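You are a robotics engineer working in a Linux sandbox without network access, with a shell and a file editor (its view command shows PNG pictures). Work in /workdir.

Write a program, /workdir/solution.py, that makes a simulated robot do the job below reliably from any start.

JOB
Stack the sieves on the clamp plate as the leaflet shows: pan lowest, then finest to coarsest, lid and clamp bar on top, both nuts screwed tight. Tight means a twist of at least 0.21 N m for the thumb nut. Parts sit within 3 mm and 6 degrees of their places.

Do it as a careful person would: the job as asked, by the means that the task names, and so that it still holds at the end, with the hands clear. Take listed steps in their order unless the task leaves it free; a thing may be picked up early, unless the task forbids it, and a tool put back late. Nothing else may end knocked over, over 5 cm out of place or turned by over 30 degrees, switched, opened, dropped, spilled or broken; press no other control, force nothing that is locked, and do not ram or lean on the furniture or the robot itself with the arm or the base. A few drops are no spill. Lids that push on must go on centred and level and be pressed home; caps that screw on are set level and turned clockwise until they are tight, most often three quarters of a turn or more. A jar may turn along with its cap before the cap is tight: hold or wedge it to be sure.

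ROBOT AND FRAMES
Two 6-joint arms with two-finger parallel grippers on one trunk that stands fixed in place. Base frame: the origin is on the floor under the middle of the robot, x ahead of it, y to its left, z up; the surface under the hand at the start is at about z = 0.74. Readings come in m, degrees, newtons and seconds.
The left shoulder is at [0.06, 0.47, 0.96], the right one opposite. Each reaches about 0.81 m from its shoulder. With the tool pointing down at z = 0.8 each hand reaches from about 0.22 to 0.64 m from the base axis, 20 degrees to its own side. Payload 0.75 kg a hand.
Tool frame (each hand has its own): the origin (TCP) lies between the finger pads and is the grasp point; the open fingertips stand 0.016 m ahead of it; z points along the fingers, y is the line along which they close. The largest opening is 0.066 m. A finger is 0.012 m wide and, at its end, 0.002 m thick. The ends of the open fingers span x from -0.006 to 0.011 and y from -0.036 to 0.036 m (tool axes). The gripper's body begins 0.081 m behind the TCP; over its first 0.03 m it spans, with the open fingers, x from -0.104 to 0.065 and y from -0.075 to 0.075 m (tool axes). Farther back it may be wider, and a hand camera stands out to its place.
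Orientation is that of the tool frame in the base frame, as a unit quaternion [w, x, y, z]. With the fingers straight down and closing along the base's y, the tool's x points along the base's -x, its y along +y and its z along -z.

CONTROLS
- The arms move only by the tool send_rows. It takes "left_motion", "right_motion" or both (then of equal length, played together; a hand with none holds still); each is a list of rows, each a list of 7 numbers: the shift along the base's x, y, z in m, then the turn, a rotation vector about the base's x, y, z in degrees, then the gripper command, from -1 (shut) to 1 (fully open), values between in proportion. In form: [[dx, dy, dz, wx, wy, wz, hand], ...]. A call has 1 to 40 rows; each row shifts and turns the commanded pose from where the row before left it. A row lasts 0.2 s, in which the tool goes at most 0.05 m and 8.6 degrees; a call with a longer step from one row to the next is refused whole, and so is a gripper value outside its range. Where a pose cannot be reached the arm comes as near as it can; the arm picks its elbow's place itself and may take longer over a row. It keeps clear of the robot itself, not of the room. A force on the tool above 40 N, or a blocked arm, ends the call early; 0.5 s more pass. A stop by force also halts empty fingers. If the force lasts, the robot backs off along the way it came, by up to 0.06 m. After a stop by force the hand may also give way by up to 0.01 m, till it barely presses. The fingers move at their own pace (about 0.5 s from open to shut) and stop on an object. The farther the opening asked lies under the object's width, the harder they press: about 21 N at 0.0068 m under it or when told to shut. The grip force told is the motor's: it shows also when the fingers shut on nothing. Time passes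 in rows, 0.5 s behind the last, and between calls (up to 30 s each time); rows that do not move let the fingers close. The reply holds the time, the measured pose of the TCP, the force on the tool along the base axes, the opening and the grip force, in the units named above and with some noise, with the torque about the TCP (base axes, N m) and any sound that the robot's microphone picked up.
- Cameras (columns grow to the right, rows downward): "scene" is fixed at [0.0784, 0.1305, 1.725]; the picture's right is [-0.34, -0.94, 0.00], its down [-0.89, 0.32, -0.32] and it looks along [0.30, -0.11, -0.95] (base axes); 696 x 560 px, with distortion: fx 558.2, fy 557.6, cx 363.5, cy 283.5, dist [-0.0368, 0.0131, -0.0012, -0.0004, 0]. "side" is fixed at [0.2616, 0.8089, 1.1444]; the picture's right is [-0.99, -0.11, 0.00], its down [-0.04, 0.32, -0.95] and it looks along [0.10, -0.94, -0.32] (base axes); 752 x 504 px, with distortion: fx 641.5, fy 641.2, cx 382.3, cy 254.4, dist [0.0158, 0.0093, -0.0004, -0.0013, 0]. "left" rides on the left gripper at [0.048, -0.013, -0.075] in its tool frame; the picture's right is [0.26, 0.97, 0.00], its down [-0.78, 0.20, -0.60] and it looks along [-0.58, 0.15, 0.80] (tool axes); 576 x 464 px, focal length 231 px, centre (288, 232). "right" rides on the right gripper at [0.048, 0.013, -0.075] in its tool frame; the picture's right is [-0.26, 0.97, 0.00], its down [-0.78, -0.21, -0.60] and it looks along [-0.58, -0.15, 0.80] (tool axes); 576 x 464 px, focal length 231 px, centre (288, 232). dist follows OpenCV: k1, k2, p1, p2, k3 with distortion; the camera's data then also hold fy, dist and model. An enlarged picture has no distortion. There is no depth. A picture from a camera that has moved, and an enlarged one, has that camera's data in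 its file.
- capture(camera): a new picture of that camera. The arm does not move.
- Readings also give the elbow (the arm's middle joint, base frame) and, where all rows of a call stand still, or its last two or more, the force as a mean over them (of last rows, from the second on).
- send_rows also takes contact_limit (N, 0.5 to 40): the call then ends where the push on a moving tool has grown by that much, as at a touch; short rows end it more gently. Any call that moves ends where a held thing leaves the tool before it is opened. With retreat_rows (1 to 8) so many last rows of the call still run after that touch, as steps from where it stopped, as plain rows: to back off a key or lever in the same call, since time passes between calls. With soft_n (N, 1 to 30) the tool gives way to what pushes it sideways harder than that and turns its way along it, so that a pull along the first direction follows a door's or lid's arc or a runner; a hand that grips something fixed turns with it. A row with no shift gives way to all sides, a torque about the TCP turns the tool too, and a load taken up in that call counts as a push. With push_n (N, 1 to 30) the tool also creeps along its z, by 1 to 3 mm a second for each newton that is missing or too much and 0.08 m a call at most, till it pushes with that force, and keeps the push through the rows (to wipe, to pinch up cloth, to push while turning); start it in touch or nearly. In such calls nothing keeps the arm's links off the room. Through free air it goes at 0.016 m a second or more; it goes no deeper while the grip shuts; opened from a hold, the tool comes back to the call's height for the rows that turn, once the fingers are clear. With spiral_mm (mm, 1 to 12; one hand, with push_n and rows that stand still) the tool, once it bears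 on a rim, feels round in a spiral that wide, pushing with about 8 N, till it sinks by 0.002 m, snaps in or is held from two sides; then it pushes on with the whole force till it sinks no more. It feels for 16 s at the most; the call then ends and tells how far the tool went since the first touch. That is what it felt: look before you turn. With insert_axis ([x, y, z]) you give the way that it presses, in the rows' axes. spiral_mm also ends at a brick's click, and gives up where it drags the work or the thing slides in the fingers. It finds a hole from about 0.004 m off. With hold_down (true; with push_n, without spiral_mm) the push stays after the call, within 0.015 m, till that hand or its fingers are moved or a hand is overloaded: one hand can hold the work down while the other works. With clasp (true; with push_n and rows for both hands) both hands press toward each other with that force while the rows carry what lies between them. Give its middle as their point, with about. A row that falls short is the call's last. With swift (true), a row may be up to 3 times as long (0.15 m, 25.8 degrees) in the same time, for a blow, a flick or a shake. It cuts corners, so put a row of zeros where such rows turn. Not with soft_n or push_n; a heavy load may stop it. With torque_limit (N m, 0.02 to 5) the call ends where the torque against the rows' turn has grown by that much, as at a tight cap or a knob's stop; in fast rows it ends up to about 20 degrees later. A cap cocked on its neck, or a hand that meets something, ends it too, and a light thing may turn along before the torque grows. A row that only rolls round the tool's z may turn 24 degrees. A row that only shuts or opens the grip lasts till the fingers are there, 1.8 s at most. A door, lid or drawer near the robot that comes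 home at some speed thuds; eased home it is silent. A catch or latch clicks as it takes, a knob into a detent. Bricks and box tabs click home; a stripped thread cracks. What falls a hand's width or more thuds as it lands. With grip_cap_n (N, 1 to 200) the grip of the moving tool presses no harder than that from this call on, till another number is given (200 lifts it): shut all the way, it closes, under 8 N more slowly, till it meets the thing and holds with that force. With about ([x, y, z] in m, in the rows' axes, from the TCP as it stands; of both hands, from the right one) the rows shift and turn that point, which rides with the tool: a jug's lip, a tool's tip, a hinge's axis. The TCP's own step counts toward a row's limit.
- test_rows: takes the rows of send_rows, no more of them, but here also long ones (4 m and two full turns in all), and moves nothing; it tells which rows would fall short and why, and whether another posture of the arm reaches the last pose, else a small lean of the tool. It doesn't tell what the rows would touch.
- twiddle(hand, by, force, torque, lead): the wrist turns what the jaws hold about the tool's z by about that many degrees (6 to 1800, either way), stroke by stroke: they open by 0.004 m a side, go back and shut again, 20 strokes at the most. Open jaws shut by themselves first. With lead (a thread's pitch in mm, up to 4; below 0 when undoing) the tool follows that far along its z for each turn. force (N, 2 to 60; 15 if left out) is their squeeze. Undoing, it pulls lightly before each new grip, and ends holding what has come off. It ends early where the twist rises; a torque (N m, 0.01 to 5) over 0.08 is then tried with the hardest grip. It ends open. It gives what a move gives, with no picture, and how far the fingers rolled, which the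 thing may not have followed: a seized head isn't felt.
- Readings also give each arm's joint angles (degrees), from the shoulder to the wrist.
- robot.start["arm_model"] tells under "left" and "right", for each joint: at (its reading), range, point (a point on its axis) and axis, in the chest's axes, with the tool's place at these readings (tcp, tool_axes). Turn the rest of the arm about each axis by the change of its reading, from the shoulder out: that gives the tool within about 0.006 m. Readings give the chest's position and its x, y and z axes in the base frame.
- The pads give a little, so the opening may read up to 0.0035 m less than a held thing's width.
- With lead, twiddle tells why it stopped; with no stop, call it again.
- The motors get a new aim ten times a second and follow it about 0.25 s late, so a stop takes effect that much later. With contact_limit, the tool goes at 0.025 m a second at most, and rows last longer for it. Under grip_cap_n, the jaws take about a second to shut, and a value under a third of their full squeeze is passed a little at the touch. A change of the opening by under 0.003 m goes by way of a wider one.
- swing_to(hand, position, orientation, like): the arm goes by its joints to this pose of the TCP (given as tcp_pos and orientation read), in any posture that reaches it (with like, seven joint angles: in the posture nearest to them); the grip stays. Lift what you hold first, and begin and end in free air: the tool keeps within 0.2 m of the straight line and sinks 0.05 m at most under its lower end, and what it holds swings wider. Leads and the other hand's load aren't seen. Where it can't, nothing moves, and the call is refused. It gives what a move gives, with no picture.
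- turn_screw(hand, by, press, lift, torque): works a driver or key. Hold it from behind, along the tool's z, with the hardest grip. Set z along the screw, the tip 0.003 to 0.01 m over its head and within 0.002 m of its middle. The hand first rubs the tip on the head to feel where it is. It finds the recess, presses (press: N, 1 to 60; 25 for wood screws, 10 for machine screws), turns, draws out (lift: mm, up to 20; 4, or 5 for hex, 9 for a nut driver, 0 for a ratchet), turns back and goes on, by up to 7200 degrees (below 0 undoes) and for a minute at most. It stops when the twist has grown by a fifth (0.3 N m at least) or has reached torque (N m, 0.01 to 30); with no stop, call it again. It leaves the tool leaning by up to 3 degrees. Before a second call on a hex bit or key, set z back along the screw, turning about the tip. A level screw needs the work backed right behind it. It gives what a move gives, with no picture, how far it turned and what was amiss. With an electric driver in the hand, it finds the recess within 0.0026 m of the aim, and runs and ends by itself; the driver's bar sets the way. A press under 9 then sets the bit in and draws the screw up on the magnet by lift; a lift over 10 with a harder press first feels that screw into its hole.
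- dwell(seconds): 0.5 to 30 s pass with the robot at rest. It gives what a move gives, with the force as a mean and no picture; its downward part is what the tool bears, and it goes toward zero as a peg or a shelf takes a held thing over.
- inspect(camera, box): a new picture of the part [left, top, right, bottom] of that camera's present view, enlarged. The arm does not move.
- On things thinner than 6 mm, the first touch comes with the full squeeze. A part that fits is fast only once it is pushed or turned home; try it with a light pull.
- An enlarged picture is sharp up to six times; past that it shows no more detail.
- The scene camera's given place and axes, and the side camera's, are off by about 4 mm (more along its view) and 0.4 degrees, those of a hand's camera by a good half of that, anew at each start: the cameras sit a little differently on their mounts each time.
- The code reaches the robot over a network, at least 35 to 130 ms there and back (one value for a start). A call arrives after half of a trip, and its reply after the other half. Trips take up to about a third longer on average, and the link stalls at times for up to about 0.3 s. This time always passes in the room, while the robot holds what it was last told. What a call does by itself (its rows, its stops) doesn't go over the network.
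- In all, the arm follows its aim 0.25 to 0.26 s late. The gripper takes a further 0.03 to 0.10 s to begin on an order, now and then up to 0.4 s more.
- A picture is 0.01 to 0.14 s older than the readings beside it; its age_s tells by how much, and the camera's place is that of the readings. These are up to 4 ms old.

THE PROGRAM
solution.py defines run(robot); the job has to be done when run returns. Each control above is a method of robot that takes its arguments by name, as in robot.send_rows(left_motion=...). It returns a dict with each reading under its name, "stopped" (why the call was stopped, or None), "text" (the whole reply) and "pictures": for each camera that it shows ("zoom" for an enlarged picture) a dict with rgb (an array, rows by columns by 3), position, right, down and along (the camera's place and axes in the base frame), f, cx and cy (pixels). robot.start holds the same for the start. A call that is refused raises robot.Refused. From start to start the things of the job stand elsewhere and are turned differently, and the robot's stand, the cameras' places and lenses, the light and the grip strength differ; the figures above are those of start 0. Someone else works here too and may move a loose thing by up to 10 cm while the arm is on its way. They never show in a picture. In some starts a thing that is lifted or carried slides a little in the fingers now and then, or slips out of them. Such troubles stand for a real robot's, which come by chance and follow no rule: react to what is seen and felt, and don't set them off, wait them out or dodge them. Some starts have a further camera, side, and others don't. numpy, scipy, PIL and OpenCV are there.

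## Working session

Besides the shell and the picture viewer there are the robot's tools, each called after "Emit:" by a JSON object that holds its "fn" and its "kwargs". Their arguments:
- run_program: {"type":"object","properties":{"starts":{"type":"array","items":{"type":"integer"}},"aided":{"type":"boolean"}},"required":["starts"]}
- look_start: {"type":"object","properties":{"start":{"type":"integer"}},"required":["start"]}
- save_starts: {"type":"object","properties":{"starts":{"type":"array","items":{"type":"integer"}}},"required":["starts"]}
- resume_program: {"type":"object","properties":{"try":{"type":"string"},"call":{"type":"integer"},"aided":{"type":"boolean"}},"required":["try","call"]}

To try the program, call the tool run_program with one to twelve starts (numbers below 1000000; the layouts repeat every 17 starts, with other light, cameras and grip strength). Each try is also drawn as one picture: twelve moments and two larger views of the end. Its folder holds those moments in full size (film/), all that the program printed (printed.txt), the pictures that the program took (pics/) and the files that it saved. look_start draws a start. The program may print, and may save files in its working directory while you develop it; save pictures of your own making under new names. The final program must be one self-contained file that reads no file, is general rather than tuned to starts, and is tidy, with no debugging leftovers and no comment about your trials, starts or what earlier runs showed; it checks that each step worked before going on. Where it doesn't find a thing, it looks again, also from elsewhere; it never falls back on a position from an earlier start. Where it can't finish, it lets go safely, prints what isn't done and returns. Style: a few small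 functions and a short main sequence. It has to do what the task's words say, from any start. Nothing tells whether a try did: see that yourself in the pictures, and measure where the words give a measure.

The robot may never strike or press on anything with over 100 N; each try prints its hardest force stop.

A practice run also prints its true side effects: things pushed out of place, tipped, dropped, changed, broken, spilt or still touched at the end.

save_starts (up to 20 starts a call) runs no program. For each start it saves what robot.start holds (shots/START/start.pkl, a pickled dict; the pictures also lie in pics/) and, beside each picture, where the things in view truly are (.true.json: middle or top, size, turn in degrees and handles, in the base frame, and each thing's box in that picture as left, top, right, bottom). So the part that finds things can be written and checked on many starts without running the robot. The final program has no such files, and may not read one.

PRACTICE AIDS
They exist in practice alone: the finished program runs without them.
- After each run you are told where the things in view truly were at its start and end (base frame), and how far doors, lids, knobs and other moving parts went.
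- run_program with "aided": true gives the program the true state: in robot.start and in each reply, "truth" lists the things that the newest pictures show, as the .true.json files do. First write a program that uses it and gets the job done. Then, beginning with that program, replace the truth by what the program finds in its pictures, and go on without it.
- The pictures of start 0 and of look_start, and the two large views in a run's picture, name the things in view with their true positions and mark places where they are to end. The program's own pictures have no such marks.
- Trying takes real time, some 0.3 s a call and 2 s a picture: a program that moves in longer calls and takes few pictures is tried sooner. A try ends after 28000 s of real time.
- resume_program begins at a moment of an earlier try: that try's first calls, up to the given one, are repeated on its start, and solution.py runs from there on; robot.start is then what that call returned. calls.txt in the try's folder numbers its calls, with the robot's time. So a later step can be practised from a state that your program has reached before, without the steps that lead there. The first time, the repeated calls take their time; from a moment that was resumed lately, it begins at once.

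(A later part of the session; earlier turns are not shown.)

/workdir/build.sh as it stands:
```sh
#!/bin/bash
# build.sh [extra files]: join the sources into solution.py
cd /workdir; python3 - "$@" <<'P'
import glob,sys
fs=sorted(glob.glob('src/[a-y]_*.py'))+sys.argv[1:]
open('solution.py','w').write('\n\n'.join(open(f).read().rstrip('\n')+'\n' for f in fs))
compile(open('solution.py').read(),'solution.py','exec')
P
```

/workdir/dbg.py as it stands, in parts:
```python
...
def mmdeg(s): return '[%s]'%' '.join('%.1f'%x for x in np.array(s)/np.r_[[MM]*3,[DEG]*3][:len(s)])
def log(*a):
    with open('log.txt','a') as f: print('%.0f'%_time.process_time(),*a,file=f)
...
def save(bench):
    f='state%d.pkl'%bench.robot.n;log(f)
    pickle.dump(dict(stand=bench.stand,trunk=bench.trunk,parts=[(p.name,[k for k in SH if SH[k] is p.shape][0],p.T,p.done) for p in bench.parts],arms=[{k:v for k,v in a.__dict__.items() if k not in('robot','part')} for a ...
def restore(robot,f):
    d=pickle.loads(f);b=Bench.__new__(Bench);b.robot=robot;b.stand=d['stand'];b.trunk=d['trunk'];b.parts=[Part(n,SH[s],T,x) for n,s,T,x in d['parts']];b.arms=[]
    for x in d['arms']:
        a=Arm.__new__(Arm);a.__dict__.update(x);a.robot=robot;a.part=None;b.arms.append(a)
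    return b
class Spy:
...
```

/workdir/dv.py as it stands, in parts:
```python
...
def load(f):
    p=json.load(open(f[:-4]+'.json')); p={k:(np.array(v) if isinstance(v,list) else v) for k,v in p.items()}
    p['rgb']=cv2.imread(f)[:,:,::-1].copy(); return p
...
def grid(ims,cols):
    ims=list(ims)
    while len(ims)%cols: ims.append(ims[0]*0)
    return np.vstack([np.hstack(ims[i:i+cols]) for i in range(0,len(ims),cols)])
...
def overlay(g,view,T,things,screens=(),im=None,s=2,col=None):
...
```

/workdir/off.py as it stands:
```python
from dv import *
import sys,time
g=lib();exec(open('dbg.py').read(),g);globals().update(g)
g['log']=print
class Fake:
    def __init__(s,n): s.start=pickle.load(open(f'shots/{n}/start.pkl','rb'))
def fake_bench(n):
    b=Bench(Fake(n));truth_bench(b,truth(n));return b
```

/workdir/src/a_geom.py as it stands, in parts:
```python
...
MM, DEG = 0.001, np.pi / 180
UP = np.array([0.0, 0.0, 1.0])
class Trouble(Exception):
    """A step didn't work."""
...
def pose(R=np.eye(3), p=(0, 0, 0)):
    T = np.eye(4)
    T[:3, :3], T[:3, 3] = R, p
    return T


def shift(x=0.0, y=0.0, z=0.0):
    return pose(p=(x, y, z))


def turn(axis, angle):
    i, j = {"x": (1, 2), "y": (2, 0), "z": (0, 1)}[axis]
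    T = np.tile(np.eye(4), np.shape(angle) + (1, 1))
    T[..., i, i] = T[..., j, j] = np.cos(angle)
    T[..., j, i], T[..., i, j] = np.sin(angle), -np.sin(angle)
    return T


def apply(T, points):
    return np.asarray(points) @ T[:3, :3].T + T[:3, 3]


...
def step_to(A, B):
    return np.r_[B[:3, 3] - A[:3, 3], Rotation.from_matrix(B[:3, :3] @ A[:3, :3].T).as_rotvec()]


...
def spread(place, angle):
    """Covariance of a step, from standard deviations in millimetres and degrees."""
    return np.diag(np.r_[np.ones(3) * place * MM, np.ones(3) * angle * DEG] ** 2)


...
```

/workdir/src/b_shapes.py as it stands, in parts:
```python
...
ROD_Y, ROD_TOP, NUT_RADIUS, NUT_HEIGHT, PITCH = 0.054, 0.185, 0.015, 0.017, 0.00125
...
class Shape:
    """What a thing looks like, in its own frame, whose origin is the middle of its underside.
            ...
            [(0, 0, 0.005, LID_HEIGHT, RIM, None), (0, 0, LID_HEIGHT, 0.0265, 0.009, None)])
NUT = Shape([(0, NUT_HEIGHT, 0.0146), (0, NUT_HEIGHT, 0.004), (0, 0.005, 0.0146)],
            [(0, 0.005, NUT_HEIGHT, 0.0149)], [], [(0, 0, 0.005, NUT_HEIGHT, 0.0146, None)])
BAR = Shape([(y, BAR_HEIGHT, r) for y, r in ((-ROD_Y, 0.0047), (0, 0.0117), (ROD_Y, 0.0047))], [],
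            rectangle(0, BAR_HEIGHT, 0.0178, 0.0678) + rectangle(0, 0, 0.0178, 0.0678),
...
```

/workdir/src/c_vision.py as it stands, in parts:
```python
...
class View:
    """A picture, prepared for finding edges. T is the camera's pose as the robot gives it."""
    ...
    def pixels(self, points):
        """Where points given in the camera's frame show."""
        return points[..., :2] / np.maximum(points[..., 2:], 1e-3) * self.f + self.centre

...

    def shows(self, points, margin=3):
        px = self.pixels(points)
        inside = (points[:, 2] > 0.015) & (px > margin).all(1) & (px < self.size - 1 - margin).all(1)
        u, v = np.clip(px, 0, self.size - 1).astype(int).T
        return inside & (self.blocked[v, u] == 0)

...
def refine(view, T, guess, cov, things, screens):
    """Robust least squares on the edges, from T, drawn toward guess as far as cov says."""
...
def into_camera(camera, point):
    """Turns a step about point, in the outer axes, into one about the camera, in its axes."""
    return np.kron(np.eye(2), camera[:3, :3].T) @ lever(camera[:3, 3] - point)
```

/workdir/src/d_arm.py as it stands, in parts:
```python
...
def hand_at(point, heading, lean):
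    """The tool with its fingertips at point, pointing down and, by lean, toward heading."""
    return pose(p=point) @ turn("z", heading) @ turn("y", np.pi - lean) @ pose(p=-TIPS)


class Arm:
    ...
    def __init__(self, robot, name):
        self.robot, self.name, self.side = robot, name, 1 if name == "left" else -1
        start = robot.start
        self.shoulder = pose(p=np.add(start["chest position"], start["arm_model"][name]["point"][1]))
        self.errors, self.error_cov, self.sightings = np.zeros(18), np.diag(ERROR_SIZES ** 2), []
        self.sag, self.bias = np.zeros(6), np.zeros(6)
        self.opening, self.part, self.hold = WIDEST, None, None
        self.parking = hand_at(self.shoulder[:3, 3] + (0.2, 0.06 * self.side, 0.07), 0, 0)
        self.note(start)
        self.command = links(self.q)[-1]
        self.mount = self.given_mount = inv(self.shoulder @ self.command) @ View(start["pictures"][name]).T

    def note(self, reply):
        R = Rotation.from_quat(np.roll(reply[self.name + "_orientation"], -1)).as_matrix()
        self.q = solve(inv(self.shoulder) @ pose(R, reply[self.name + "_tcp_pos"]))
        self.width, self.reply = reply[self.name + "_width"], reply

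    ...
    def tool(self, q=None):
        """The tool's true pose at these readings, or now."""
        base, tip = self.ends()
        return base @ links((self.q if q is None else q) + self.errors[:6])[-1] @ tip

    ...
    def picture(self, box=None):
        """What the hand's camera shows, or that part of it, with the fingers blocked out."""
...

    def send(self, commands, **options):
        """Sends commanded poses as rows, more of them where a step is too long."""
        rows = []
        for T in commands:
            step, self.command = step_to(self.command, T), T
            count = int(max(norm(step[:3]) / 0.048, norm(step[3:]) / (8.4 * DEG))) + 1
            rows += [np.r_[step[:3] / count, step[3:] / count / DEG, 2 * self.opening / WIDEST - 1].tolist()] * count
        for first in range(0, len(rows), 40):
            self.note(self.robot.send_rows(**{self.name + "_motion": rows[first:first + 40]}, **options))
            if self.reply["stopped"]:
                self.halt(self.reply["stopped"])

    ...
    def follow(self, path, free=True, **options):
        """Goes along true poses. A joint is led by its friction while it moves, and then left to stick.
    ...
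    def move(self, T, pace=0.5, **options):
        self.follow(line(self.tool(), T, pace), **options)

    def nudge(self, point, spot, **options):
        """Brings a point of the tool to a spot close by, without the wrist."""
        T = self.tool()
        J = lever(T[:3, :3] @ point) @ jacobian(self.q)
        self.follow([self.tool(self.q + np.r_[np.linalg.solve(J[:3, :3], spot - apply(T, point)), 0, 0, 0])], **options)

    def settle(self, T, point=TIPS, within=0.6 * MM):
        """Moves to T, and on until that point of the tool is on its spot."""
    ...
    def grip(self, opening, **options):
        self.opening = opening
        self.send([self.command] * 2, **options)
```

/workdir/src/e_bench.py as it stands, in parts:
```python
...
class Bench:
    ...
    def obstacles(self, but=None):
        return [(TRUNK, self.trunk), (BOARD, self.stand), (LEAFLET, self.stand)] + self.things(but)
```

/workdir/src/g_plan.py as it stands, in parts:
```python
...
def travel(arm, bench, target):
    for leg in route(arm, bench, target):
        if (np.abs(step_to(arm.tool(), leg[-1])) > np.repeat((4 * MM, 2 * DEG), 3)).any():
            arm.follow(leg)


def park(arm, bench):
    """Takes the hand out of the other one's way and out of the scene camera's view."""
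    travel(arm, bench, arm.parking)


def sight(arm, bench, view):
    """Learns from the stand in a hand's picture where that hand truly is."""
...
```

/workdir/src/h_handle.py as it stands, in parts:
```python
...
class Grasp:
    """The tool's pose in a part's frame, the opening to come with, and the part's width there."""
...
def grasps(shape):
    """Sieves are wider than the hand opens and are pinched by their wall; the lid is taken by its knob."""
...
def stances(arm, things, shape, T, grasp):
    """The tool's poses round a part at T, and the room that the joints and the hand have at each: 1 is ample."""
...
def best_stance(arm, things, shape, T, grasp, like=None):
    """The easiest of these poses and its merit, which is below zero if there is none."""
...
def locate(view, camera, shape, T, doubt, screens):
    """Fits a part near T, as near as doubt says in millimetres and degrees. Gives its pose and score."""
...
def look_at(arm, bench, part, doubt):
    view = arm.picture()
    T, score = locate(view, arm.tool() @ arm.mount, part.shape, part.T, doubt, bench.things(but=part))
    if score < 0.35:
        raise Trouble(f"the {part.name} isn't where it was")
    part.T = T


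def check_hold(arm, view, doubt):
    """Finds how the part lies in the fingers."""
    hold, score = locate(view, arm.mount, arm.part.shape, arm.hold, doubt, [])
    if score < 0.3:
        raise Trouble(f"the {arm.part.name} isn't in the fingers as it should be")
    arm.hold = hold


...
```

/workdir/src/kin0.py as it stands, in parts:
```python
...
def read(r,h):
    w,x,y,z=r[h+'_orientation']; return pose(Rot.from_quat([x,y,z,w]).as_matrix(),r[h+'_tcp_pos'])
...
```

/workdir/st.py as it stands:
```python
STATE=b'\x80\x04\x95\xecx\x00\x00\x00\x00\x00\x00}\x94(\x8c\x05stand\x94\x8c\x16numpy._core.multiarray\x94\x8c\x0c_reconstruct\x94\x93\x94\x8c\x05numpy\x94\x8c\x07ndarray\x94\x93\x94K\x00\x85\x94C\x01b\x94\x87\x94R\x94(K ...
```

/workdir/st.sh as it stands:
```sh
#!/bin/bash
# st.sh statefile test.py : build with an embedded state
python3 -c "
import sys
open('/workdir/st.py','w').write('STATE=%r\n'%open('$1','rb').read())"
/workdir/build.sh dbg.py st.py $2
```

```bash
cd /workdir; ls runs | tail -2; cat runs/024_start0/log.txt | cut -d' ' -f2- | cut -c1-330
```

```text
023_start0
024_start0
0 [0.0 0.0 -1.0 -1.5 -1.2 -0.4] w 0.0291 20.9 F [4.2, 9.4, 6.2] M [-0.13, 0.32, -0.2]
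   truth [([0.488, -0.045, 0.938], -90.0, 0), ([0.487, -0.099, 0.957], 49.0, 0)]
state7.pkl
1 [0.4 -0.8 -0.3 -1.2 -1.5 -0.5] w 0.0282 20.8 F [-14.2, -18.1, -5.8] M [0.32, -0.29, 0.22]
   truth [([0.488, -0.045, 0.938], -90.0, 0), ([0.487, -0.099, 0.956], -72.0, 0)]
state14.pkl
2 [0.1 -0.2 -0.0 -1.2 -1.4 -0.2] w 0.0291 21.0 F [-14.7, -16.8, -7.2] M [0.23, -0.3, 0.18]
   truth [([0.488, -0.045, 0.938], -90.0, 0), ([0.487, -0.099, 0.956], 169.0, 0)]
state21.pkl
3 [-0.5 -0.1 0.2 -1.2 -1.5 -0.2] w 0.0289 21.3 F [-13.0, -17.6, -3.7] M [0.2, -0.1, 0.17]
   truth [([0.487, -0.045, 0.938], -90.0, 0), ([0.487, -0.099, 0.956], 48.0, 0)]
state28.pkl
4 [-0.2 -0.4 -1.2 -1.1 -1.4 -0.3] w 0.028 21.4 F [-14.4, -19.5, -4.7] M [0.18, -0.42, 0.16]
   truth [([0.487, -0.045, 0.938], -89.0, 0), ([0.487, -0.099, 0.955], -72.0, 0)]
state37.pkl
5 [-0.3 -0.3 0.2 -1.3 -1.6 -0.4] w 0.0294 21.2 F [-7.0, -8.6, -2.3] M [0.19, -0.3, 0.17]
   truth [([0.487, -0.045, 0.938], -89.0, 0), ([0.487, -0.099, 0.955], 169.0, 0)]
state46.pkl
6 [-0.6 -0.1 -1.0 -1.4 -1.3 -0.2] w 0.0291 20.6 F [7.8, 12.9, 8.2] M [-0.19, 0.37, -0.2]
   truth [([0.487, -0.045, 0.938], -89.0, 0), ([0.487, -0.099, 0.954], 48.0, 0)]
state53.pkl
7 [-0.3 -0.1 0.2 -1.1 -1.4 -0.6] w 0.0281 21.3 F [-1.6, -0.9, 2.7] M [0.16, 0.04, 0.03]
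   truth [([0.487, -0.045, 0.938], -90.0, 0), ([0.487, -0.099, 0.954], -72.0, 0)]
state60.pkl
8 [-0.8 0.4 -0.9 -1.1 -1.2 -0.3] w 0.029 20.8 F [-13.6, -18.4, -6.9] M [0.19, -0.31, 0.2]
   truth [([0.487, -0.045, 0.938], -90.0, 0), ([0.487, -0.099, 0.954], 168.0, 0)]
state66.pkl
9 [0.3 -0.3 -1.1 -1.3 -1.6 -0.2] w 0.0288 21.5 F [2.6, 3.2, 2.2] M [-0.11, -0.1, -0.11]
   truth [([0.488, -0.045, 0.938], -90.0, 0), ([0.487, -0.099, 0.953], 47.0, 0)]
state74.pkl
10 [-0.3 -0.3 0.8 -0.9 -1.6 -0.1] w 0.0279 21.5 F [3.2, 5.3, 3.7] M [0.02, 0.28, -0.07]
   truth [([0.488, -0.045, 0.938], -90.0, 0), ([0.487, -0.099, 0.953], -72.0, 0)]
state80.pkl
11 [0.0 -0.3 0.8 -1.5 -1.5 -0.3] w 0.0291 20.9 F [2.3, 5.2, 5.7] M [-0.23, 0.16, -0.19]
   truth [([0.487, -0.045, 0.938], -89.0, 0), ([0.487, -0.099, 0.952], 169.0, 0)]
state86.pkl
12 [-0.4 0.1 -0.8 -1.1 -1.3 -0.1] w 0.0292 21.7 F [-11.7, -16.1, -6.9] M [0.1, -0.4, 0.14]
   truth [([0.488, -0.045, 0.938], -89.0, 0), ([0.487, -0.099, 0.952], 48.0, 0)]
state93.pkl
13 [-0.3 0.2 -0.4 -1.3 -1.4 -0.5] w 0.028 20.9 F [-3.4, -2.5, 0.4] M [0.24, 0.03, 0.06]
   truth [([0.488, -0.044, 0.938], -89.0, 0), ([0.487, -0.099, 0.951], -72.0, 0)]
state100.pkl
14 [-0.1 0.1 0.1 -1.3 -1.6 -0.3] w 0.029 20.9 F [-10.6, -13.1, -3.3] M [0.09, -0.24, 0.15]
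   truth [([0.488, -0.044, 0.938], -90.0, 0), ([0.487, -0.099, 0.951], 169.0, 0)]
state107.pkl
15 [-0.6 0.4 0.6 -1.5 -1.6 0.1] w 0.0294 21.1 F [-1.3, 0.1, 0.9] M [-0.07, -0.1, -0.01]
   truth [([0.488, -0.044, 0.938], -90.0, 0), ([0.487, -0.099, 0.951], 49.0, 0)]
state114.pkl
16 [0.2 -0.4 -0.1 -1.2 -1.6 -0.1] w 0.0281 21.5 F [4.2, 5.2, 1.1] M [-0.07, 0.26, -0.16]
   truth [([0.487, -0.045, 0.939], -90.0, 1), ([0.487, -0.099, 0.95], -71.0, 0)]
state121.pkl
17 [-0.1 -0.2 -0.3 -1.2 -1.4 -0.6] w 0.0281 21.0 F [3.4, 5.4, 3.3] M [-0.04, 0.28, -0.18]
   truth [([0.487, -0.045, 0.94], -89.0, 4), ([0.487, -0.099, 0.95], 179.0, 0)]
state127.pkl
18 [0.3 -0.3 0.4 -1.3 -1.4 -0.4] w 0.0289 21.1 F [-14.8, -19.5, -6.3] M [0.17, -0.3, 0.16]
   truth [([0.488, -0.045, 0.942], -89.0, 6), ([0.487, -0.099, 0.949], 61.0, 0)]
state133.pkl
19 [-0.2 -0.1 -1.5 -1.3 -1.7 0.1] w 0.029 21.0 F [-11.5, -18.0, -7.3] M [0.15, -0.35, 0.21]
   truth [([0.488, -0.045, 0.944], -89.0, 9), ([0.487, -0.099, 0.949], -59.0, 0)]
state139.pkl
```

```bash
cd /workdir && cat > t5.py <<'E'
def run(robot):
    robot=Spy(robot);bench=restore(robot,STATE);arm=bench.arms[1];out=[]
    goal=arm.goal
    for k,(a,lean,up,op) in enumerate(((120,30,0,.04),(90,30,0,.03),(60,40,0,.03),(30,45,0,.03),(10,20,0,.03),(30,25,.04,.066),(80,35,.03,.066),(110,45,.02,.066))):
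        arm.opening=.04;arm.move(shift(z=arm.z+up)@goal@turn('z',(90-a)*DEG)@hand_at((.001,0,.011),0,lean*DEG));arm.grip(max(op,.033))
        v=arm.picture();sight(arm,bench,v);cam=arm.tool()@arm.mount
        c=v.pixels(apply(inv(cam),goal[:3,3]));out.append((robot.last['pictures']['right'],v.blocked,cam))
        v=arm.picture([int(c[0]-72),int(c[1]-58),int(c[0]+72),int(c[1]+58)]);out.append((robot.last['pictures']['zoom'],v.blocked,arm.tool()@arm.mount))
    pickle.dump(out,open('out.pkl','wb'));log(robot.last['truth'])
E
./st.sh runs/024_start0/state107.pkl t5.py
```

```text
(no output)
```

Emit:
{"fn": "resume_program", "kwargs": {"try": "024_start0", "call": 455, "aided": true}}

```text
start 0: the program ran to its end; ended at 825 s after 32 calls; force stops 0; side effects: none; picture: runs/025_start0/film.png
truly, at the start (base frame, m): sieve pan middle [0.299, 0.137, 0.764], turned 143.0 degrees; finest sieve middle [0.464, -0.305, 0.766], turned 178.0 degrees; fine sieve middle [0.372, -0.185, 0.766], turned -90.0 degrees; medium sieve middle [0.389, 0.273, 0.765], turned -144.0 degrees; coarse sieve middle [0.558, -0.238, 0.766], turned -85.0 degrees; coarsest sieve middle [0.489, 0.137, 0.766], turned -165.0 degrees; sieve lid middle [0.525, 0.257, 0.764], turned -17.0 degrees; clamp bar middle [0.362, -0.045, 0.763], turned -90.0 degrees; thumb nut middle [0.28, -0.287, 0.748], turned -66.0 degrees; thumb nut middle [0.269, -0.231, 0.748], turned 54.0 degrees; sieve clamp plate middle [0.487, -0.045, 0.851], turned -90.0 degrees; sieve kit board middle [0.457, -0.045, 0.749], turned -90.0 degrees
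truly, at the end (base frame, m): sieve pan middle [0.487, -0.045, 0.785], turned 48.0 degrees; finest sieve middle [0.487, -0.045, 0.811], turned 10.0 degrees; fine sieve middle [0.487, -0.045, 0.837], turned 140.0 degrees; medium sieve middle [0.487, -0.044, 0.863], turned 91.0 degrees; coarse sieve middle [0.488, -0.044, 0.889], turned -67.0 degrees; coarsest sieve middle [0.488, -0.044, 0.915], turned 154.0 degrees; sieve lid middle [0.488, -0.044, 0.939], turned -77.0 degrees; clamp bar middle [0.488, -0.044, 0.938], turned -90.0 degrees; thumb nut middle [0.487, -0.099, 0.951], turned 169.0 degrees; thumb nut middle [0.269, -0.231, 0.748], turned 54.0 degrees; sieve clamp plate middle [0.487, -0.045, 0.851], turned -90.0 degrees; sieve kit board middle [0.457, -0.045, 0.749], turned -90.0 degrees; sieve leaflet middle [0.735, 0.001, 0.873], turned -95.0 degrees
```

```bash
cd /workdir; cat runs/025_start0/log.txt | cut -c1-200; cat > a14.py <<'E'
exec(open('off.py').read())
O=pickle.load(open('runs/025_start0/out.pkl','rb'));ims=[]
g['show']=lambda *a:None
for i,(p,b,cam) in enumerate(O):
    v=View(p);v.blocked=b;T0=shift(.487,-.099,.9427)
    T,s=locate(v,cam,NUT,T0,(2,3),[]);d=T[:3,3]+T[:3,2]*.011-T0[:3,3]-UP*.011;ray=T0[:3,3]-cam[:3,3]
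    print(i,p['rgb'].shape,round(s,2),mmdeg(step_to(T0,T)),'depth %.2f of %.0f'%(d@ray/norm(ray)/MM,norm(ray)/MM))
    if i%2: ims.append(overlay(g,v,inv(cam)@T0,[(NUT,np.eye(4))],s=500/v.size[0])[::-1,::-1])
cv2.imwrite('v/m.png',grid([ims[i] for i in (0,2,3,4,5,7)],3))
E
python3 a14.py
```

```text
1 d001 sight 0.72 [-0.2 0.0 0.2 0.0 0.0 -0.0] sag [-0.0 -0.3 -0.1 0.0 0.0 -0.0]
1 d002 sight 0.69 [0.0 0.4 -0.1 -0.0 0.0 -0.0] sag [0.0 0.1 -0.0 0.0 0.0 0.0]
2 d003 sight 0.74 [0.0 -0.0 -0.6 0.1 -0.1 0.0] sag [0.3 0.1 0.3 -0.0 -0.0 0.0]
2 d004 sight 0.77 [-0.3 -0.1 -0.4 0.0 0.0 0.0] sag [0.6 0.2 0.4 -0.0 -0.1 0.0]
2 d005 sight 0.68 [0.5 0.2 0.5 -0.1 0.0 0.0] sag [0.1 -0.2 -0.0 -0.0 0.0 0.0]
3 d006 sight 0.75 [-0.2 0.4 -0.2 0.0 -0.0 -0.1] sag [-0.0 0.1 0.2 0.0 -0.0 0.1]
3 d007 sight 0.67 [-0.3 0.1 0.3 -0.0 0.1 -0.0] sag [-0.0 0.2 -0.1 0.0 0.0 0.0]
3 d008 sight 0.79 [0.0 -0.2 0.0 -0.1 -0.0 0.0] sag [-0.1 -0.0 -0.1 0.0 -0.0 -0.0]
3 [{'name': 'sieve pan', 'centre': [0.487, -0.045, 0.785], 'size': [0.076, 0.076, 0.032], 'yaw': 48.0, 'tilt': 0, 'foot_top_z': [0.768, 0.801]}, {'name': 'finest sieve', 'centre': [0.487, -0.045, 0.81
0 (464, 576, 3) 0.76 [-0.1 0.1 -0.1 0.9 0.1 -0.0] depth 0.01 of 111
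1 (464, 576, 3) 0.59 [-0.1 0.1 0.1 0.7 0.4 0.0] depth -0.03 of 110
2 (464, 576, 3) 0.83 [-0.4 0.1 -0.1 0.1 0.8 -0.0] depth -0.12 of 107
3 (464, 576, 3) 0.58 [-0.4 0.0 -0.0 0.1 0.8 -0.0] depth -0.20 of 107
4 (464, 576, 3) 0.86 [-0.4 -0.4 -0.5 -0.2 0.5 0.0] depth -0.14 of 108
5 (464, 576, 3) 0.65 [-0.2 -0.1 -0.5 0.3 0.2 0.0] depth 0.10 of 108
6 (464, 576, 3) 0.82 [-0.3 -0.5 -1.0 0.1 0.4 0.0] depth -0.13 of 108
7 (464, 576, 3) 0.74 [-0.4 -0.6 -0.8 0.1 0.2 -0.0] depth -0.37 of 108
8 (464, 576, 3) 0.84 [-0.3 -1.3 0.4 -0.7 0.4 0.0] depth -1.08 of 113
9 (464, 576, 3) 0.56 [0.2 0.2 -0.9 1.3 0.7 0.0] depth 0.74 of 113
10 (464, 576, 3) 0.82 [-0.9 -0.7 0.2 -0.8 1.1 0.0] depth -0.67 of 138
11 (464, 576, 3) 0.51 [-0.8 -0.8 0.3 -1.1 1.2 -0.0] depth -0.75 of 138
12 (464, 576, 3) 0.75 [0.1 -0.0 -0.8 0.3 0.4 0.0] depth 0.69 of 128
13 (464, 576, 3) 0.56 [-0.4 -0.0 -0.2 0.1 0.7 -0.0] depth -0.07 of 128
14 (464, 576, 3) 0.74 [0.1 -0.1 -0.4 0.1 0.2 0.0] depth 0.34 of 116
15 (464, 576, 3) 0.61 [0.4 -0.1 -0.4 0.3 0.1 0.0] depth 0.57 of 116
```

View /workdir/v/m.png

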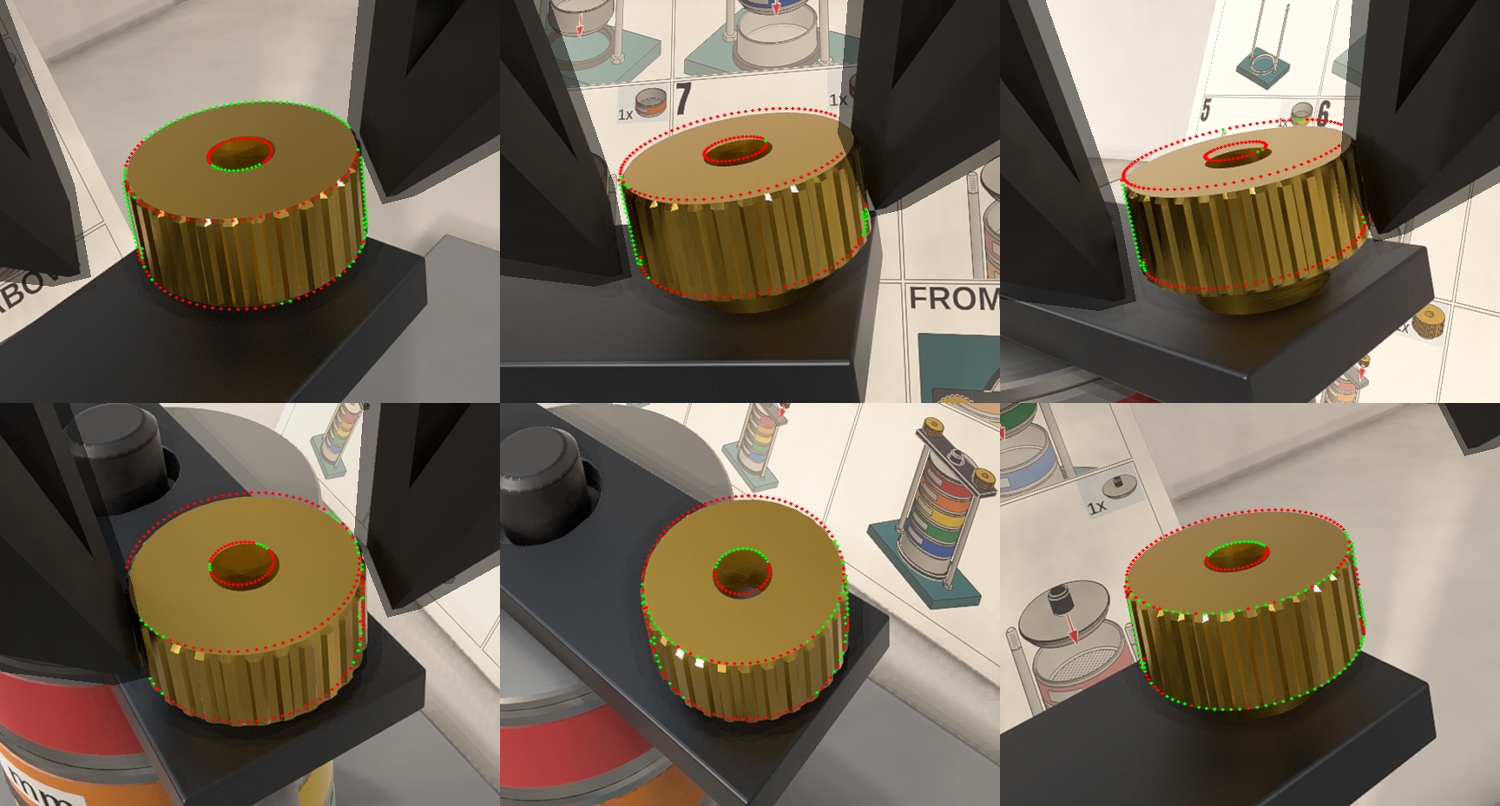

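```bash
cd /workdir && cat > a14.py <<'E'
exec(open('off.py').read())
O=pickle.load(open('runs/025_start0/out.pkl','rb'));ims=[]
g['show']=lambda *a:None
T0=shift(.4868,-.099,.9423);D=[]
for i,(p,b,cam) in enumerate(O):
    v=View(p);v.blocked=b;D.append([v,cam,locate(v,cam,NUT,T0,(2,3),[])[0]])
def mk(x):
    x=np.array(x)*MM
    return Shape([(0,NUT_HEIGHT,x[0]),(0,NUT_HEIGHT,x[1]),(0,x[2],x[3])],[(0,.006,.016,x[4])],[],[(0,0,x[2],NUT_HEIGHT,min(x[0],x[3]),None)])
def ev(x,DD,sd=2):
    S=mk(x);o=[]
    for v,cam,T in DD:
        J=into_camera(cam,T[:3,3]);G=inv(cam)@T;f=refine(v,G,G,J@spread(sd,3)@J.T,[(S,np.eye(4))],());U=cam@f.T
        d=apply(U,(0,0,.011))-apply(T0,(0,0,.011));ray=T0[:3,3]-cam[:3,3];o.append((f.score,d@ray/norm(ray)/MM))
    return np.array(o)
x=np.array([14.6,4,5,14.6,14.9]);cost=lambda x:(lambda o:o[:,0].mean()-.1*o[:,1].mean()**2)(ev(x,D[1::2]));best=cost(x);x0=x.copy()
for st in (.3,.15,.15,.07):
    for d in list(np.eye(5))+[x/15]:
        for s in (1,-1):
            while (c:=cost(x+s*st*d))>best: best,x=c,x+s*st*d
print(x,best)
for y in (x0,x): print(ev(y,D[1::2]).T,ev(y,D[::2]).T,sep='\n')
for v,cam,T in D:
    c=apply(inv(cam),apply(T,(0,0,.011)));u=v.pixels(c)[0];r=.0125*v.f/c[2];v.blocked[:,:int(u-r)]=1;v.blocked[:,int(u+r*1.1):]=1
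print('masked')
for y in (x0,x): print(ev(y,D[1::2]).T[1],ev(y,D[::2]).T[1],sep='\n')
E
python3 a14.py
```

```text
[14.45  4.37  5.   14.6  15.05] 0.8187281730976852
[[ 0.57  0.57  0.64  0.74  0.56  0.47  0.56  0.62]
 [-0.21 -0.27  0.09 -0.39  0.56 -1.17 -0.12  0.54]]
[[ 0.77  0.8   0.87  0.81  0.85  0.81  0.81  0.74]
 [-0.07 -0.11 -0.2  -0.11 -1.41 -0.97  0.17  0.12]]
[[ 0.84  0.86  0.87  0.86  0.82  0.78  0.77  0.78]
 [ 0.62  0.47  0.17 -0.07 -0.19  0.02 -0.04  0.54]]
[[ 0.76  0.83  0.86  0.84  0.85  0.82  0.78  0.73]
 [ 0.46 -0.2  -0.06  0.06 -1.24 -0.87  0.31  0.67]]
masked
[ 0.41  0.32 -0.13 -0.3   0.26 -0.43  0.12  0.26]
[-0.48 -0.43 -0.29 -0.26 -1.39 -0.62  0.14  0.37]
[ 0.44  0.36  0.07 -0.12 -0.15 -0.59  0.14  0.29]
[-0.38 -0.36 -0.22 -0.22 -1.36 -0.66  0.15  0.06]
```

```bash
cd /workdir && python3 - <<'E'
s=open('src/b_shapes.py').read()
a=s.index("NUT = Shape");b=s.index("BAR = Shape")
s=s[:a]+'''NUT = Shape([(0, NUT_HEIGHT, 0.0144), (0, NUT_HEIGHT, 0.00435), (0, 0.005, 0.0146)],
            [(0, 0.006, 0.016, NUT_RADIUS)], [], [(0, 0, 0.005, NUT_HEIGHT, 0.0144, None)])
'''+s[b:]
open('src/b_shapes.py','w').write(s)
s=open('src/c_vision.py').read()
s=s.replace('''    def shows(self''','''    def box(self, point, radius):
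        """The part of the picture, of the picture's own shape, that holds a ball about this point."""
        half = self.size / 2 * np.clip(2 * radius * self.f / point[2] / self.size[1], 1 / 6, 1)
        middle = np.clip(self.pixels(point), half, self.size - half)
        return np.r_[middle - half, middle + half].round().astype(int).tolist()

    def shows(self''')
open('src/c_vision.py','w').write(s)
s=open('src/d_arm.py').read()
s=s.replace('''        self.mount = self.given_mount = inv(self.shoulder @ self.command) @ View(start["pictures"][name]).T
''','''        self.lens = View(start["pictures"][name])
        self.mount = self.given_mount = inv(self.shoulder @ self.command) @ self.lens.T
''')
s=s.replace('''    def send(self''','''    def close_up(self, shape, T):
        """A picture of a part at T in the tool's frame; that of a nut is enlarged."""
        return self.picture(self.lens.box(apply(inv(self.mount) @ T, (0, 0, 0.01)), 0.026) if shape is NUT else None)

    def send(self''')
open('src/d_arm.py','w').write(s)
s=open('src/h_handle.py').read()
s=s.replace('''    view = arm.picture()
    T, score = locate(view, arm.tool()''','''    view = arm.close_up(part.shape, inv(arm.tool()) @ part.T)
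    T, score = locate(view, arm.tool()''')
s=s[:s.index("def check_hold")]+'''def check_hold(arm, doubt):
    """Finds how the part lies in the fingers."""
    view = arm.close_up(arm.part.shape, arm.hold)
    hold, score = locate(view, arm.mount, arm.part.shape, arm.hold, doubt, [])
    if score < 0.3:
        raise Trouble(f"the {arm.part.name} isn't in the fingers as it should be")
    arm.hold = hold
    return view


def pick(arm, bench, part, grasp):
    things = bench.obstacles(but=part)
    arm.opening = grasp.opening
    T = best_stance(arm, things, part.shape, part.T, grasp)[0]
    travel(arm, bench, shift(z=0.05) @ T @ shift(z=-0.01))
    look_at(arm, bench, part, (6, 8))
    T = best_stance(arm, things, part.shape, part.T, grasp, like=T)[0]
    arm.settle(pose(p=HOVER * part.T[:3, 2]) @ T, within=1.5 * MM)
    arm.settle(T, within=0.8 * MM)
    log("at grasp", mmdeg(step_to(T, arm.tool())))  #DBG
    arm.grip(0)
    log("shut", mmdeg(step_to(T, arm.tool())), arm.width, arm.reply[arm.name + "_finger_force"])  #DBG
    arm.part, arm.hold = part, inv(arm.tool()) @ part.T
    arm.move(shift(z=HOVER) @ T)
    check_hold(arm, (3, 5))


def lower(arm, spot, depth):
    """Lowers the held part gently; tells whether it has sunk into a seat of this depth."""
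    for height in np.arange(depth - MM, -4.1 * MM, -3 * MM):
        arm.nudge(arm.hold[:3, 3], spot + height * UP, free=False)
        above = (arm.tool() @ arm.hold)[2, 3] - spot[2]
        log("down", round(height / MM), mmdeg((arm.tool() @ arm.hold)[:3, 3] - spot))  #DBG
        if above < MM or above - height > 6 * MM:
            break
    return above < 0.55 * depth


def seat(arm, bench, goal, depth):
    """Brings the held part into its seat. Where it catches on the rim, tries again a little to the side."""
    for aside in [0, 0] + list(1.5 * MM * np.exp(1j * np.arange(5) * 0.8 * np.pi)):
        travel(arm, bench, shift(z=depth + 0.016) @ goal @ inv(arm.hold))
        view = check_hold(arm, (2, 3))
        sight(arm, bench, arm.picture() if arm.part.shape is NUT else view)
        spot = shift(aside.real, aside.imag) @ goal
        arm.settle(shift(z=depth + 0.003) @ spot @ inv(arm.hold), arm.hold[:3, 3])
        log("above", mmdeg(step_to(spot, arm.tool() @ arm.hold)))  #DBG
        if lower(arm, spot[:3, 3], depth):
            return
        arm.move(shift(z=0.016) @ arm.tool())
    raise Trouble(f"the {arm.part.name} doesn't go into its seat")


def put(arm, bench, grasp, goal, depth):
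    part, things = arm.part, bench.obstacles(but=arm.part)
    T, merit = best_stance(arm, things, part.shape, goal, Grasp(inv(arm.hold), grasp.opening, grasp.width))
    log("put merit", merit)  #DBG
    if merit < 0:
        raise Trouble(f"the {part.name} can't be set down as it lies in the fingers")
    goal = T @ arm.hold
    seat(arm, bench, goal, depth)
    part.T, arm.part = goal, None
    arm.grip(grasp.opening)
    arm.move(shift(z=HOVER) @ arm.tool())
    look_at(arm, bench, part, (2, 3))
    log("left", mmdeg(step_to(goal, part.T)))  #DBG


HOVER = 0.026
'''
open('src/h_handle.py','w').write(s)
s=open('dbg.py').read()
s=s.replace("not in('robot','part')","not in('robot','part','lens')").replace("a.part=None;","a.part=None;a.lens=View(dict(f=231,cx=288,cy=232,right=[1,0,0],down=[0,1,0],along=[0,0,1],position=[0,0,0],rgb=np.zeros((464,576,3),np.uint8)));")
open('dbg.py','w').write(s)
E
cat > src/i_nuts.py <<'E'
# ---------------------------------------------------------------- the nuts

NUT_ENTRY, TIGHT = 0.0034, 0.21


def widest_stroke(arm, things, T, grasp):
    """The nut's poses, 5 degrees apart, in the widest clockwise stroke that the arm can make with this grasp."""
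    poses, room = stances(arm, things, NUT, T, grasp)
    order = np.roll(np.arange(len(room)), -room.argmin())[::-1]
    run = max([list(run) for ample, run in itertools.groupby(order, lambda i: room[i] > 0.4) if ample] + [[]], key=len)
    spare = max(len(run) - 31, 0) // 2
    return poses[run[spare:len(run) - spare]] @ inv(grasp.T)
E
cat > t5.py <<'E'
def rep(arm,tag,T):
    r=arm.reply;n=arm.name
    log(tag,mmdeg(step_to(T,arm.tool())),'w',arm.width,r[n+'_finger_force'],'F',r[n+'_contact_force'],'M',r[n+'_moment'],'Mz %.3f'%(np.dot(r[n+'_moment'],arm.tool()[:3,2])/arm.tool()[2,2]))
def peek(bench):
    r=bench.robot.inspect(camera='side',box=[245,150,330,215])
    log('   truth',[(t['centre'],t['yaw'],t['tilt']) for t in r['truth'] if ('nut' in t['name'] or 'bar' in t['name']) and t['centre'][2]>.9])
def run(robot):
    robot=Spy(robot);bench=restore(robot,STATE);arm=bench.arms[1]
    n0,nut=[p for p in bench.parts if p.name=='nut'];n0.T=shift(.487,-.099,.9423)
    arm.move(shift(z=.03)@arm.tool())
    grasp=list(grasps(NUT))[5];goal=bench.stand@shift(y=ROD_Y,z=ROD_TOP-NUT_ENTRY)
    pick(arm,bench,nut,grasp);things=bench.obstacles(but=nut)
    S=widest_stroke(arm,things,goal,Grasp(inv(arm.hold),.04,.03));log(len(S))
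    seat(arm,bench,S[0],NUT_ENTRY);peek(bench)
    arm.follow(shift(z=-.002)@S@inv(arm.hold),free=False);peek(bench)
    arm.grip(.04);arm.part=None;nut.T=goal;arm.move(shift(z=.03)@arm.tool());park(arm,bench)
    arm=bench.arms[0];arm.opening=.04
    S=widest_stroke(arm,things,goal,grasp)@grasp.T;log(len(S));z=-.0003
    travel(arm,bench,shift(z=.03)@S[-1]);sight(arm,bench,arm.picture());arm.move(S[-1])
    for k in range(22):
        P=shift(z=z)@S
        arm.follow(P[::-1][2::2]);arm.settle(P[0],within=1.2*MM);arm.P=P;save(bench)
        arm.grip(0);z-=PITCH*(len(S)-1)/72
        try:
            arm.follow(P[1:],free=False,torque_limit=.25);rep(arm,k,P[-1])
        except Trouble as e:
            rep(arm,k,P[-1]);peek(bench);arm.note(robot.dwell(seconds=1));rep(arm,k,P[-1]);arm.grip(.04);peek(bench);save(bench);break
        arm.grip(.04)
        if k>13: peek(bench)
E
./st.sh runs/024_start0/state107.pkl t5.py
```

```text
(no output)
```

Emit:
{"fn": "resume_program", "kwargs": {"try": "024_start0", "call": 455, "aided": true}}

```text
start 0: the program ran to its end; ended at 1306 s after 257 calls; force stops 0; side effects: none; picture: runs/026_start0/film.png
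truly, at the start (base frame, m): sieve pan middle [0.299, 0.137, 0.764], turned 143.0 degrees; finest sieve middle [0.464, -0.305, 0.766], turned 178.0 degrees; fine sieve middle [0.372, -0.185, 0.766], turned -90.0 degrees; medium sieve middle [0.389, 0.273, 0.765], turned -144.0 degrees; coarse sieve middle [0.558, -0.238, 0.766], turned -85.0 degrees; coarsest sieve middle [0.489, 0.137, 0.766], turned -165.0 degrees; sieve lid middle [0.525, 0.257, 0.764], turned -17.0 degrees; clamp bar middle [0.362, -0.045, 0.763], turned -90.0 degrees; thumb nut middle [0.28, -0.287, 0.748], turned -66.0 degrees; thumb nut middle [0.269, -0.231, 0.748], turned 54.0 degrees; sieve clamp plate middle [0.487, -0.045, 0.851], turned -90.0 degrees; sieve kit board middle [0.457, -0.045, 0.749], turned -90.0 degrees
truly, at the end (base frame, m): sieve pan middle [0.489, -0.043, 0.785], turned 46.0 degrees; finest sieve middle [0.489, -0.043, 0.811], turned 7.0 degrees; fine sieve middle [0.489, -0.044, 0.837], turned 138.0 degrees; medium sieve middle [0.489, -0.044, 0.863], turned 89.0 degrees; coarse sieve middle [0.489, -0.045, 0.889], turned -69.0 degrees; coarsest sieve middle [0.489, -0.045, 0.915], turned 152.0 degrees; sieve lid middle [0.489, -0.045, 0.939], turned -79.0 degrees; clamp bar middle [0.489, -0.042, 0.938], turned -92.0 degrees; thumb nut middle [0.488, -0.096, 0.951], turned 167.0 degrees; thumb nut middle [0.492, 0.012, 0.95], turned -76.0 degrees; sieve clamp plate middle [0.49, -0.042, 0.851], turned -92.0 degrees; sieve kit board middle [0.457, -0.045, 0.749], turned -90.0 degrees; sieve leaflet middle [0.735, 0.001, 0.873], turned -95.0 degrees
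```

```bash
cd /workdir; cat runs/026_start0/log.txt | cut -d' ' -f2- | cut -c1-330
```

```text
d001 locate 0.84 [0.2 -0.5 0.9 -0.0 -0.2 -0.0]
at grasp [0.5 -0.2 -0.4 -0.1 0.3 -0.2]
shut [0.4 -0.3 -0.4 -0.2 0.4 -0.2] 0.028 20.8
d002 locate 0.91 [-2.2 -0.1 2.1 -0.2 -0.5 0.2]
16
d003 locate 0.91 [-0.0 -0.0 0.1 -0.0 0.1 0.0]
d004 sight 0.89 [-0.4 -0.1 0.0 -0.0 0.0 -0.0] sag [0.0 0.0 0.0 -0.0 0.0 0.0]
above [0.6 0.1 3.6 0.1 -0.5 -0.2]
down 2 [0.7 -0.1 3.5]
down -1 [0.7 -1.4 4.5]
down -4 [0.7 -0.7 3.4]
d005 locate 0.91 [-0.2 -0.1 0.2 0.1 -0.8 -0.1]
d006 sight 0.84 [1.3 -0.4 0.2 0.0 0.1 0.0] sag [0.1 -1.0 -0.2 -0.1 -0.0 0.0]
above [0.3 0.7 3.0 0.4 0.3 -0.4]
down 2 [0.0 0.2 3.3]
down -1 [-0.1 0.8 2.5]
down -4 [-1.3 0.3 4.5]
d007 locate 0.92 [0.0 0.0 -0.0 -0.0 0.0 0.0]
d008 sight 0.86 [0.4 -0.1 0.0 0.0 0.1 0.0] sag [0.1 -1.0 -0.2 -0.1 -0.0 0.0]
above [1.1 -0.2 6.3 0.5 -0.4 0.0]
down 2 [-0.0 -0.4 7.5]
down -1 [0.2 -0.3 7.4]
d009 locate 0.91 [-0.1 -0.0 0.0 -0.0 -0.2 0.0]
d010 sight 0.87 [-0.1 -0.1 -0.1 -0.0 0.0 -0.0] sag [0.2 -0.7 -0.1 -0.1 -0.0 -0.0]
above [1.2 0.8 4.9 0.1 0.1 0.3]
down 2 [-0.1 -0.0 4.4]
down -1 [0.2 -0.2 3.1]
down -4 [1.3 1.0 -0.3]
   truth [([0.487, -0.044, 0.938], -89.0, 0), ([0.487, -0.098, 0.951], 170.0, 0), ([0.485, 0.01, 0.958], 13.0, 0)]
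   truth [([0.486, -0.044, 0.938], -89.0, 0), ([0.487, -0.098, 0.951], 170.0, 0), ([0.485, 0.01, 0.957], -62.0, 0)]
22
d011 sight 0.75 [1.3 -0.1 -0.2 0.1 -0.1 -0.0] sag [0.3 0.7 0.0 -0.0 0.1 0.0]
state96.pkl
0 [1.2 -2.6 0.2 -0.5 1.1 -0.6] w 0.0281 21.0 F [14.7, -11.5, 5.9] M [0.13, 0.03, -0.14] Mz -0.100
state102.pkl
1 [0.9 -1.0 0.0 -0.0 0.9 -0.2] w 0.0281 21.3 F [-0.4, -2.2, -2.0] M [-0.05, -0.42, 0.22] Mz -0.077
state112.pkl
2 [1.2 -1.6 1.0 0.0 1.1 -0.2] w 0.0281 20.8 F [11.2, -10.3, -0.5] M [-0.05, 0.13, -0.21] Mz -0.127
state119.pkl
3 [1.5 -1.4 -0.7 0.2 0.9 -0.1] w 0.028 20.5 F [-17.4, 10.6, -5.7] M [-0.4, -0.27, 0.18] Mz -0.061
state126.pkl
4 [2.3 -1.3 0.3 0.1 1.0 -0.4] w 0.028 21.2 F [16.5, -13.7, 2.6] M [0.04, -0.04, -0.12] Mz -0.142
state138.pkl
5 [1.9 -0.5 1.1 -0.0 0.8 0.0] w 0.0279 21.0 F [-2.4, -1.2, 0.5] M [-0.1, -0.43, 0.14] Mz -0.171
state143.pkl
6 [2.9 -0.1 1.2 -0.6 0.9 -0.0] w 0.0279 21.0 F [9.1, -8.5, 0.8] M [-0.04, -0.2, 0.03] Mz -0.117
state154.pkl
7 [2.6 0.1 1.3 -0.1 1.1 0.2] w 0.0281 20.4 F [-8.8, 4.2, -2.2] M [-0.41, -0.34, 0.17] Mz -0.124
state161.pkl
8 [3.4 -0.2 -0.2 -0.2 1.1 -0.3] w 0.0282 21.1 F [6.3, -6.2, 0.3] M [-0.36, -0.36, 0.19] Mz -0.113
state168.pkl
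9 [3.0 -0.5 -0.3 -0.1 0.9 -0.0] w 0.0281 20.7 F [12.5, -11.0, 0.7] M [0.11, -0.16, -0.05] Mz -0.146
state173.pkl
10 [3.3 0.9 -0.2 0.1 0.9 0.1] w 0.028 20.1 F [-13.0, 9.2, -4.9] M [-0.4, -0.26, 0.17] Mz -0.064
state178.pkl
11 [4.1 0.4 2.1 -0.4 0.9 0.1] w 0.0282 20.7 F [-4.1, 2.3, -2.2] M [-0.39, -0.26, 0.23] Mz -0.006
state185.pkl
12 [4.6 2.8 -0.5 0.1 1.0 0.2] w 0.028 20.8 F [-6.8, 5.0, -1.7] M [-0.38, -0.22, 0.12] Mz -0.084
state195.pkl
13 [4.9 3.2 0.3 0.2 1.1 0.2] w 0.028 21.5 F [-11.2, 7.9, -4.4] M [-0.46, -0.39, 0.24] Mz -0.092
state205.pkl
14 [5.9 3.3 -0.2 0.3 1.1 0.1] w 0.0277 21.3 F [13.0, -9.3, 0.9] M [-0.15, -0.29, 0.07] Mz -0.150
   truth [([0.488, -0.043, 0.938], -92.0, 0), ([0.487, -0.097, 0.951], 168.0, 0), ([0.49, 0.011, 0.952], 116.0, 0)]
state212.pkl
15 [5.9 3.4 1.3 -0.1 1.0 0.3] w 0.0281 21.1 F [1.3, -0.8, 0.3] M [-0.23, -0.11, 0.06] Mz -0.048
   truth [([0.488, -0.043, 0.938], -91.0, 0), ([0.487, -0.097, 0.951], 168.0, 0), ([0.49, 0.011, 0.951], 9.0, 0)]
state218.pkl
16 [6.7 3.1 0.7 -0.1 1.1 0.4] w 0.0279 20.9 F [17.4, -11.5, 7.6] M [0.3, 0.07, -0.23] Mz -0.141
   truth [([0.488, -0.043, 0.938], -92.0, 0), ([0.488, -0.097, 0.951], 168.0, 0), ([0.49, 0.011, 0.951], -98.0, 0)]
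state225.pkl
17 [6.5 3.3 -0.3 0.1 1.1 0.2] w 0.0278 21.1 F [11.4, -8.6, 0.5] M [0.12, -0.01, -0.15] Mz -0.140
   truth [([0.489, -0.042, 0.938], -92.0, 0), ([0.487, -0.097, 0.951], 168.0, 0), ([0.491, 0.011, 0.951], 153.0, 0)]
state231.pkl
18 [6.4 3.2 1.0 -0.0 0.9 0.1] w 0.0282 21.2 F [-3.1, 2.9, 0.3] M [-0.05, -0.11, 0.0] Mz -0.083
   truth [([0.489, -0.043, 0.938], -92.0, 0), ([0.487, -0.097, 0.951], 168.0, 0), ([0.491, 0.011, 0.95], 46.0, 0)]
state237.pkl
19 [6.5 3.2 -0.5 0.2 1.3 0.9] w 0.0281 20.3 F [1.8, -1.8, 0.3] M [0.14, -0.03, 0.08] Mz 0.078
   truth [([0.489, -0.042, 0.938], -92.0, 1), ([0.487, -0.096, 0.951], 168.0, 0), ([0.491, 0.012, 0.95], -61.0, 0)]
state251.pkl
TEXT 253 ['stopped in row 5 (left hand): the torque grew by the amount asked; the commanded pose is now the measured one']
HALT stopped in row 5 (left hand): the torque grew by the amount asked; the commanded pose is now the measured one [55.2, 37.4, 0.0, 58.0, -25.9, 58.5, 57.7] [-7.8, 14.1, -0.1]
20 [-6.0 -0.1 0.8 0.1 0.8 92.4] w 0.0282 21.1 F [-7.8, 14.1, -0.1] M [-0.32, -0.08, -0.14] Mz 0.070
   truth [([0.489, -0.042, 0.938], -92.0, 1), ([0.488, -0.096, 0.951], 167.0, 0), ([0.492, 0.012, 0.95], -76.0, 0)]
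20 [-6.0 -0.1 0.9 0.1 0.8 92.5] w 0.0282 20.5 F [-7.5, 13.4, -0.7] M [-0.27, -0.08, -0.16] Mz 0.016
   truth [([0.489, -0.042, 0.938], -92.0, 1), ([0.488, -0.096, 0.951], 167.0, 0), ([0.492, 0.012, 0.95], -76.0, 0)]
state257.pkl
```

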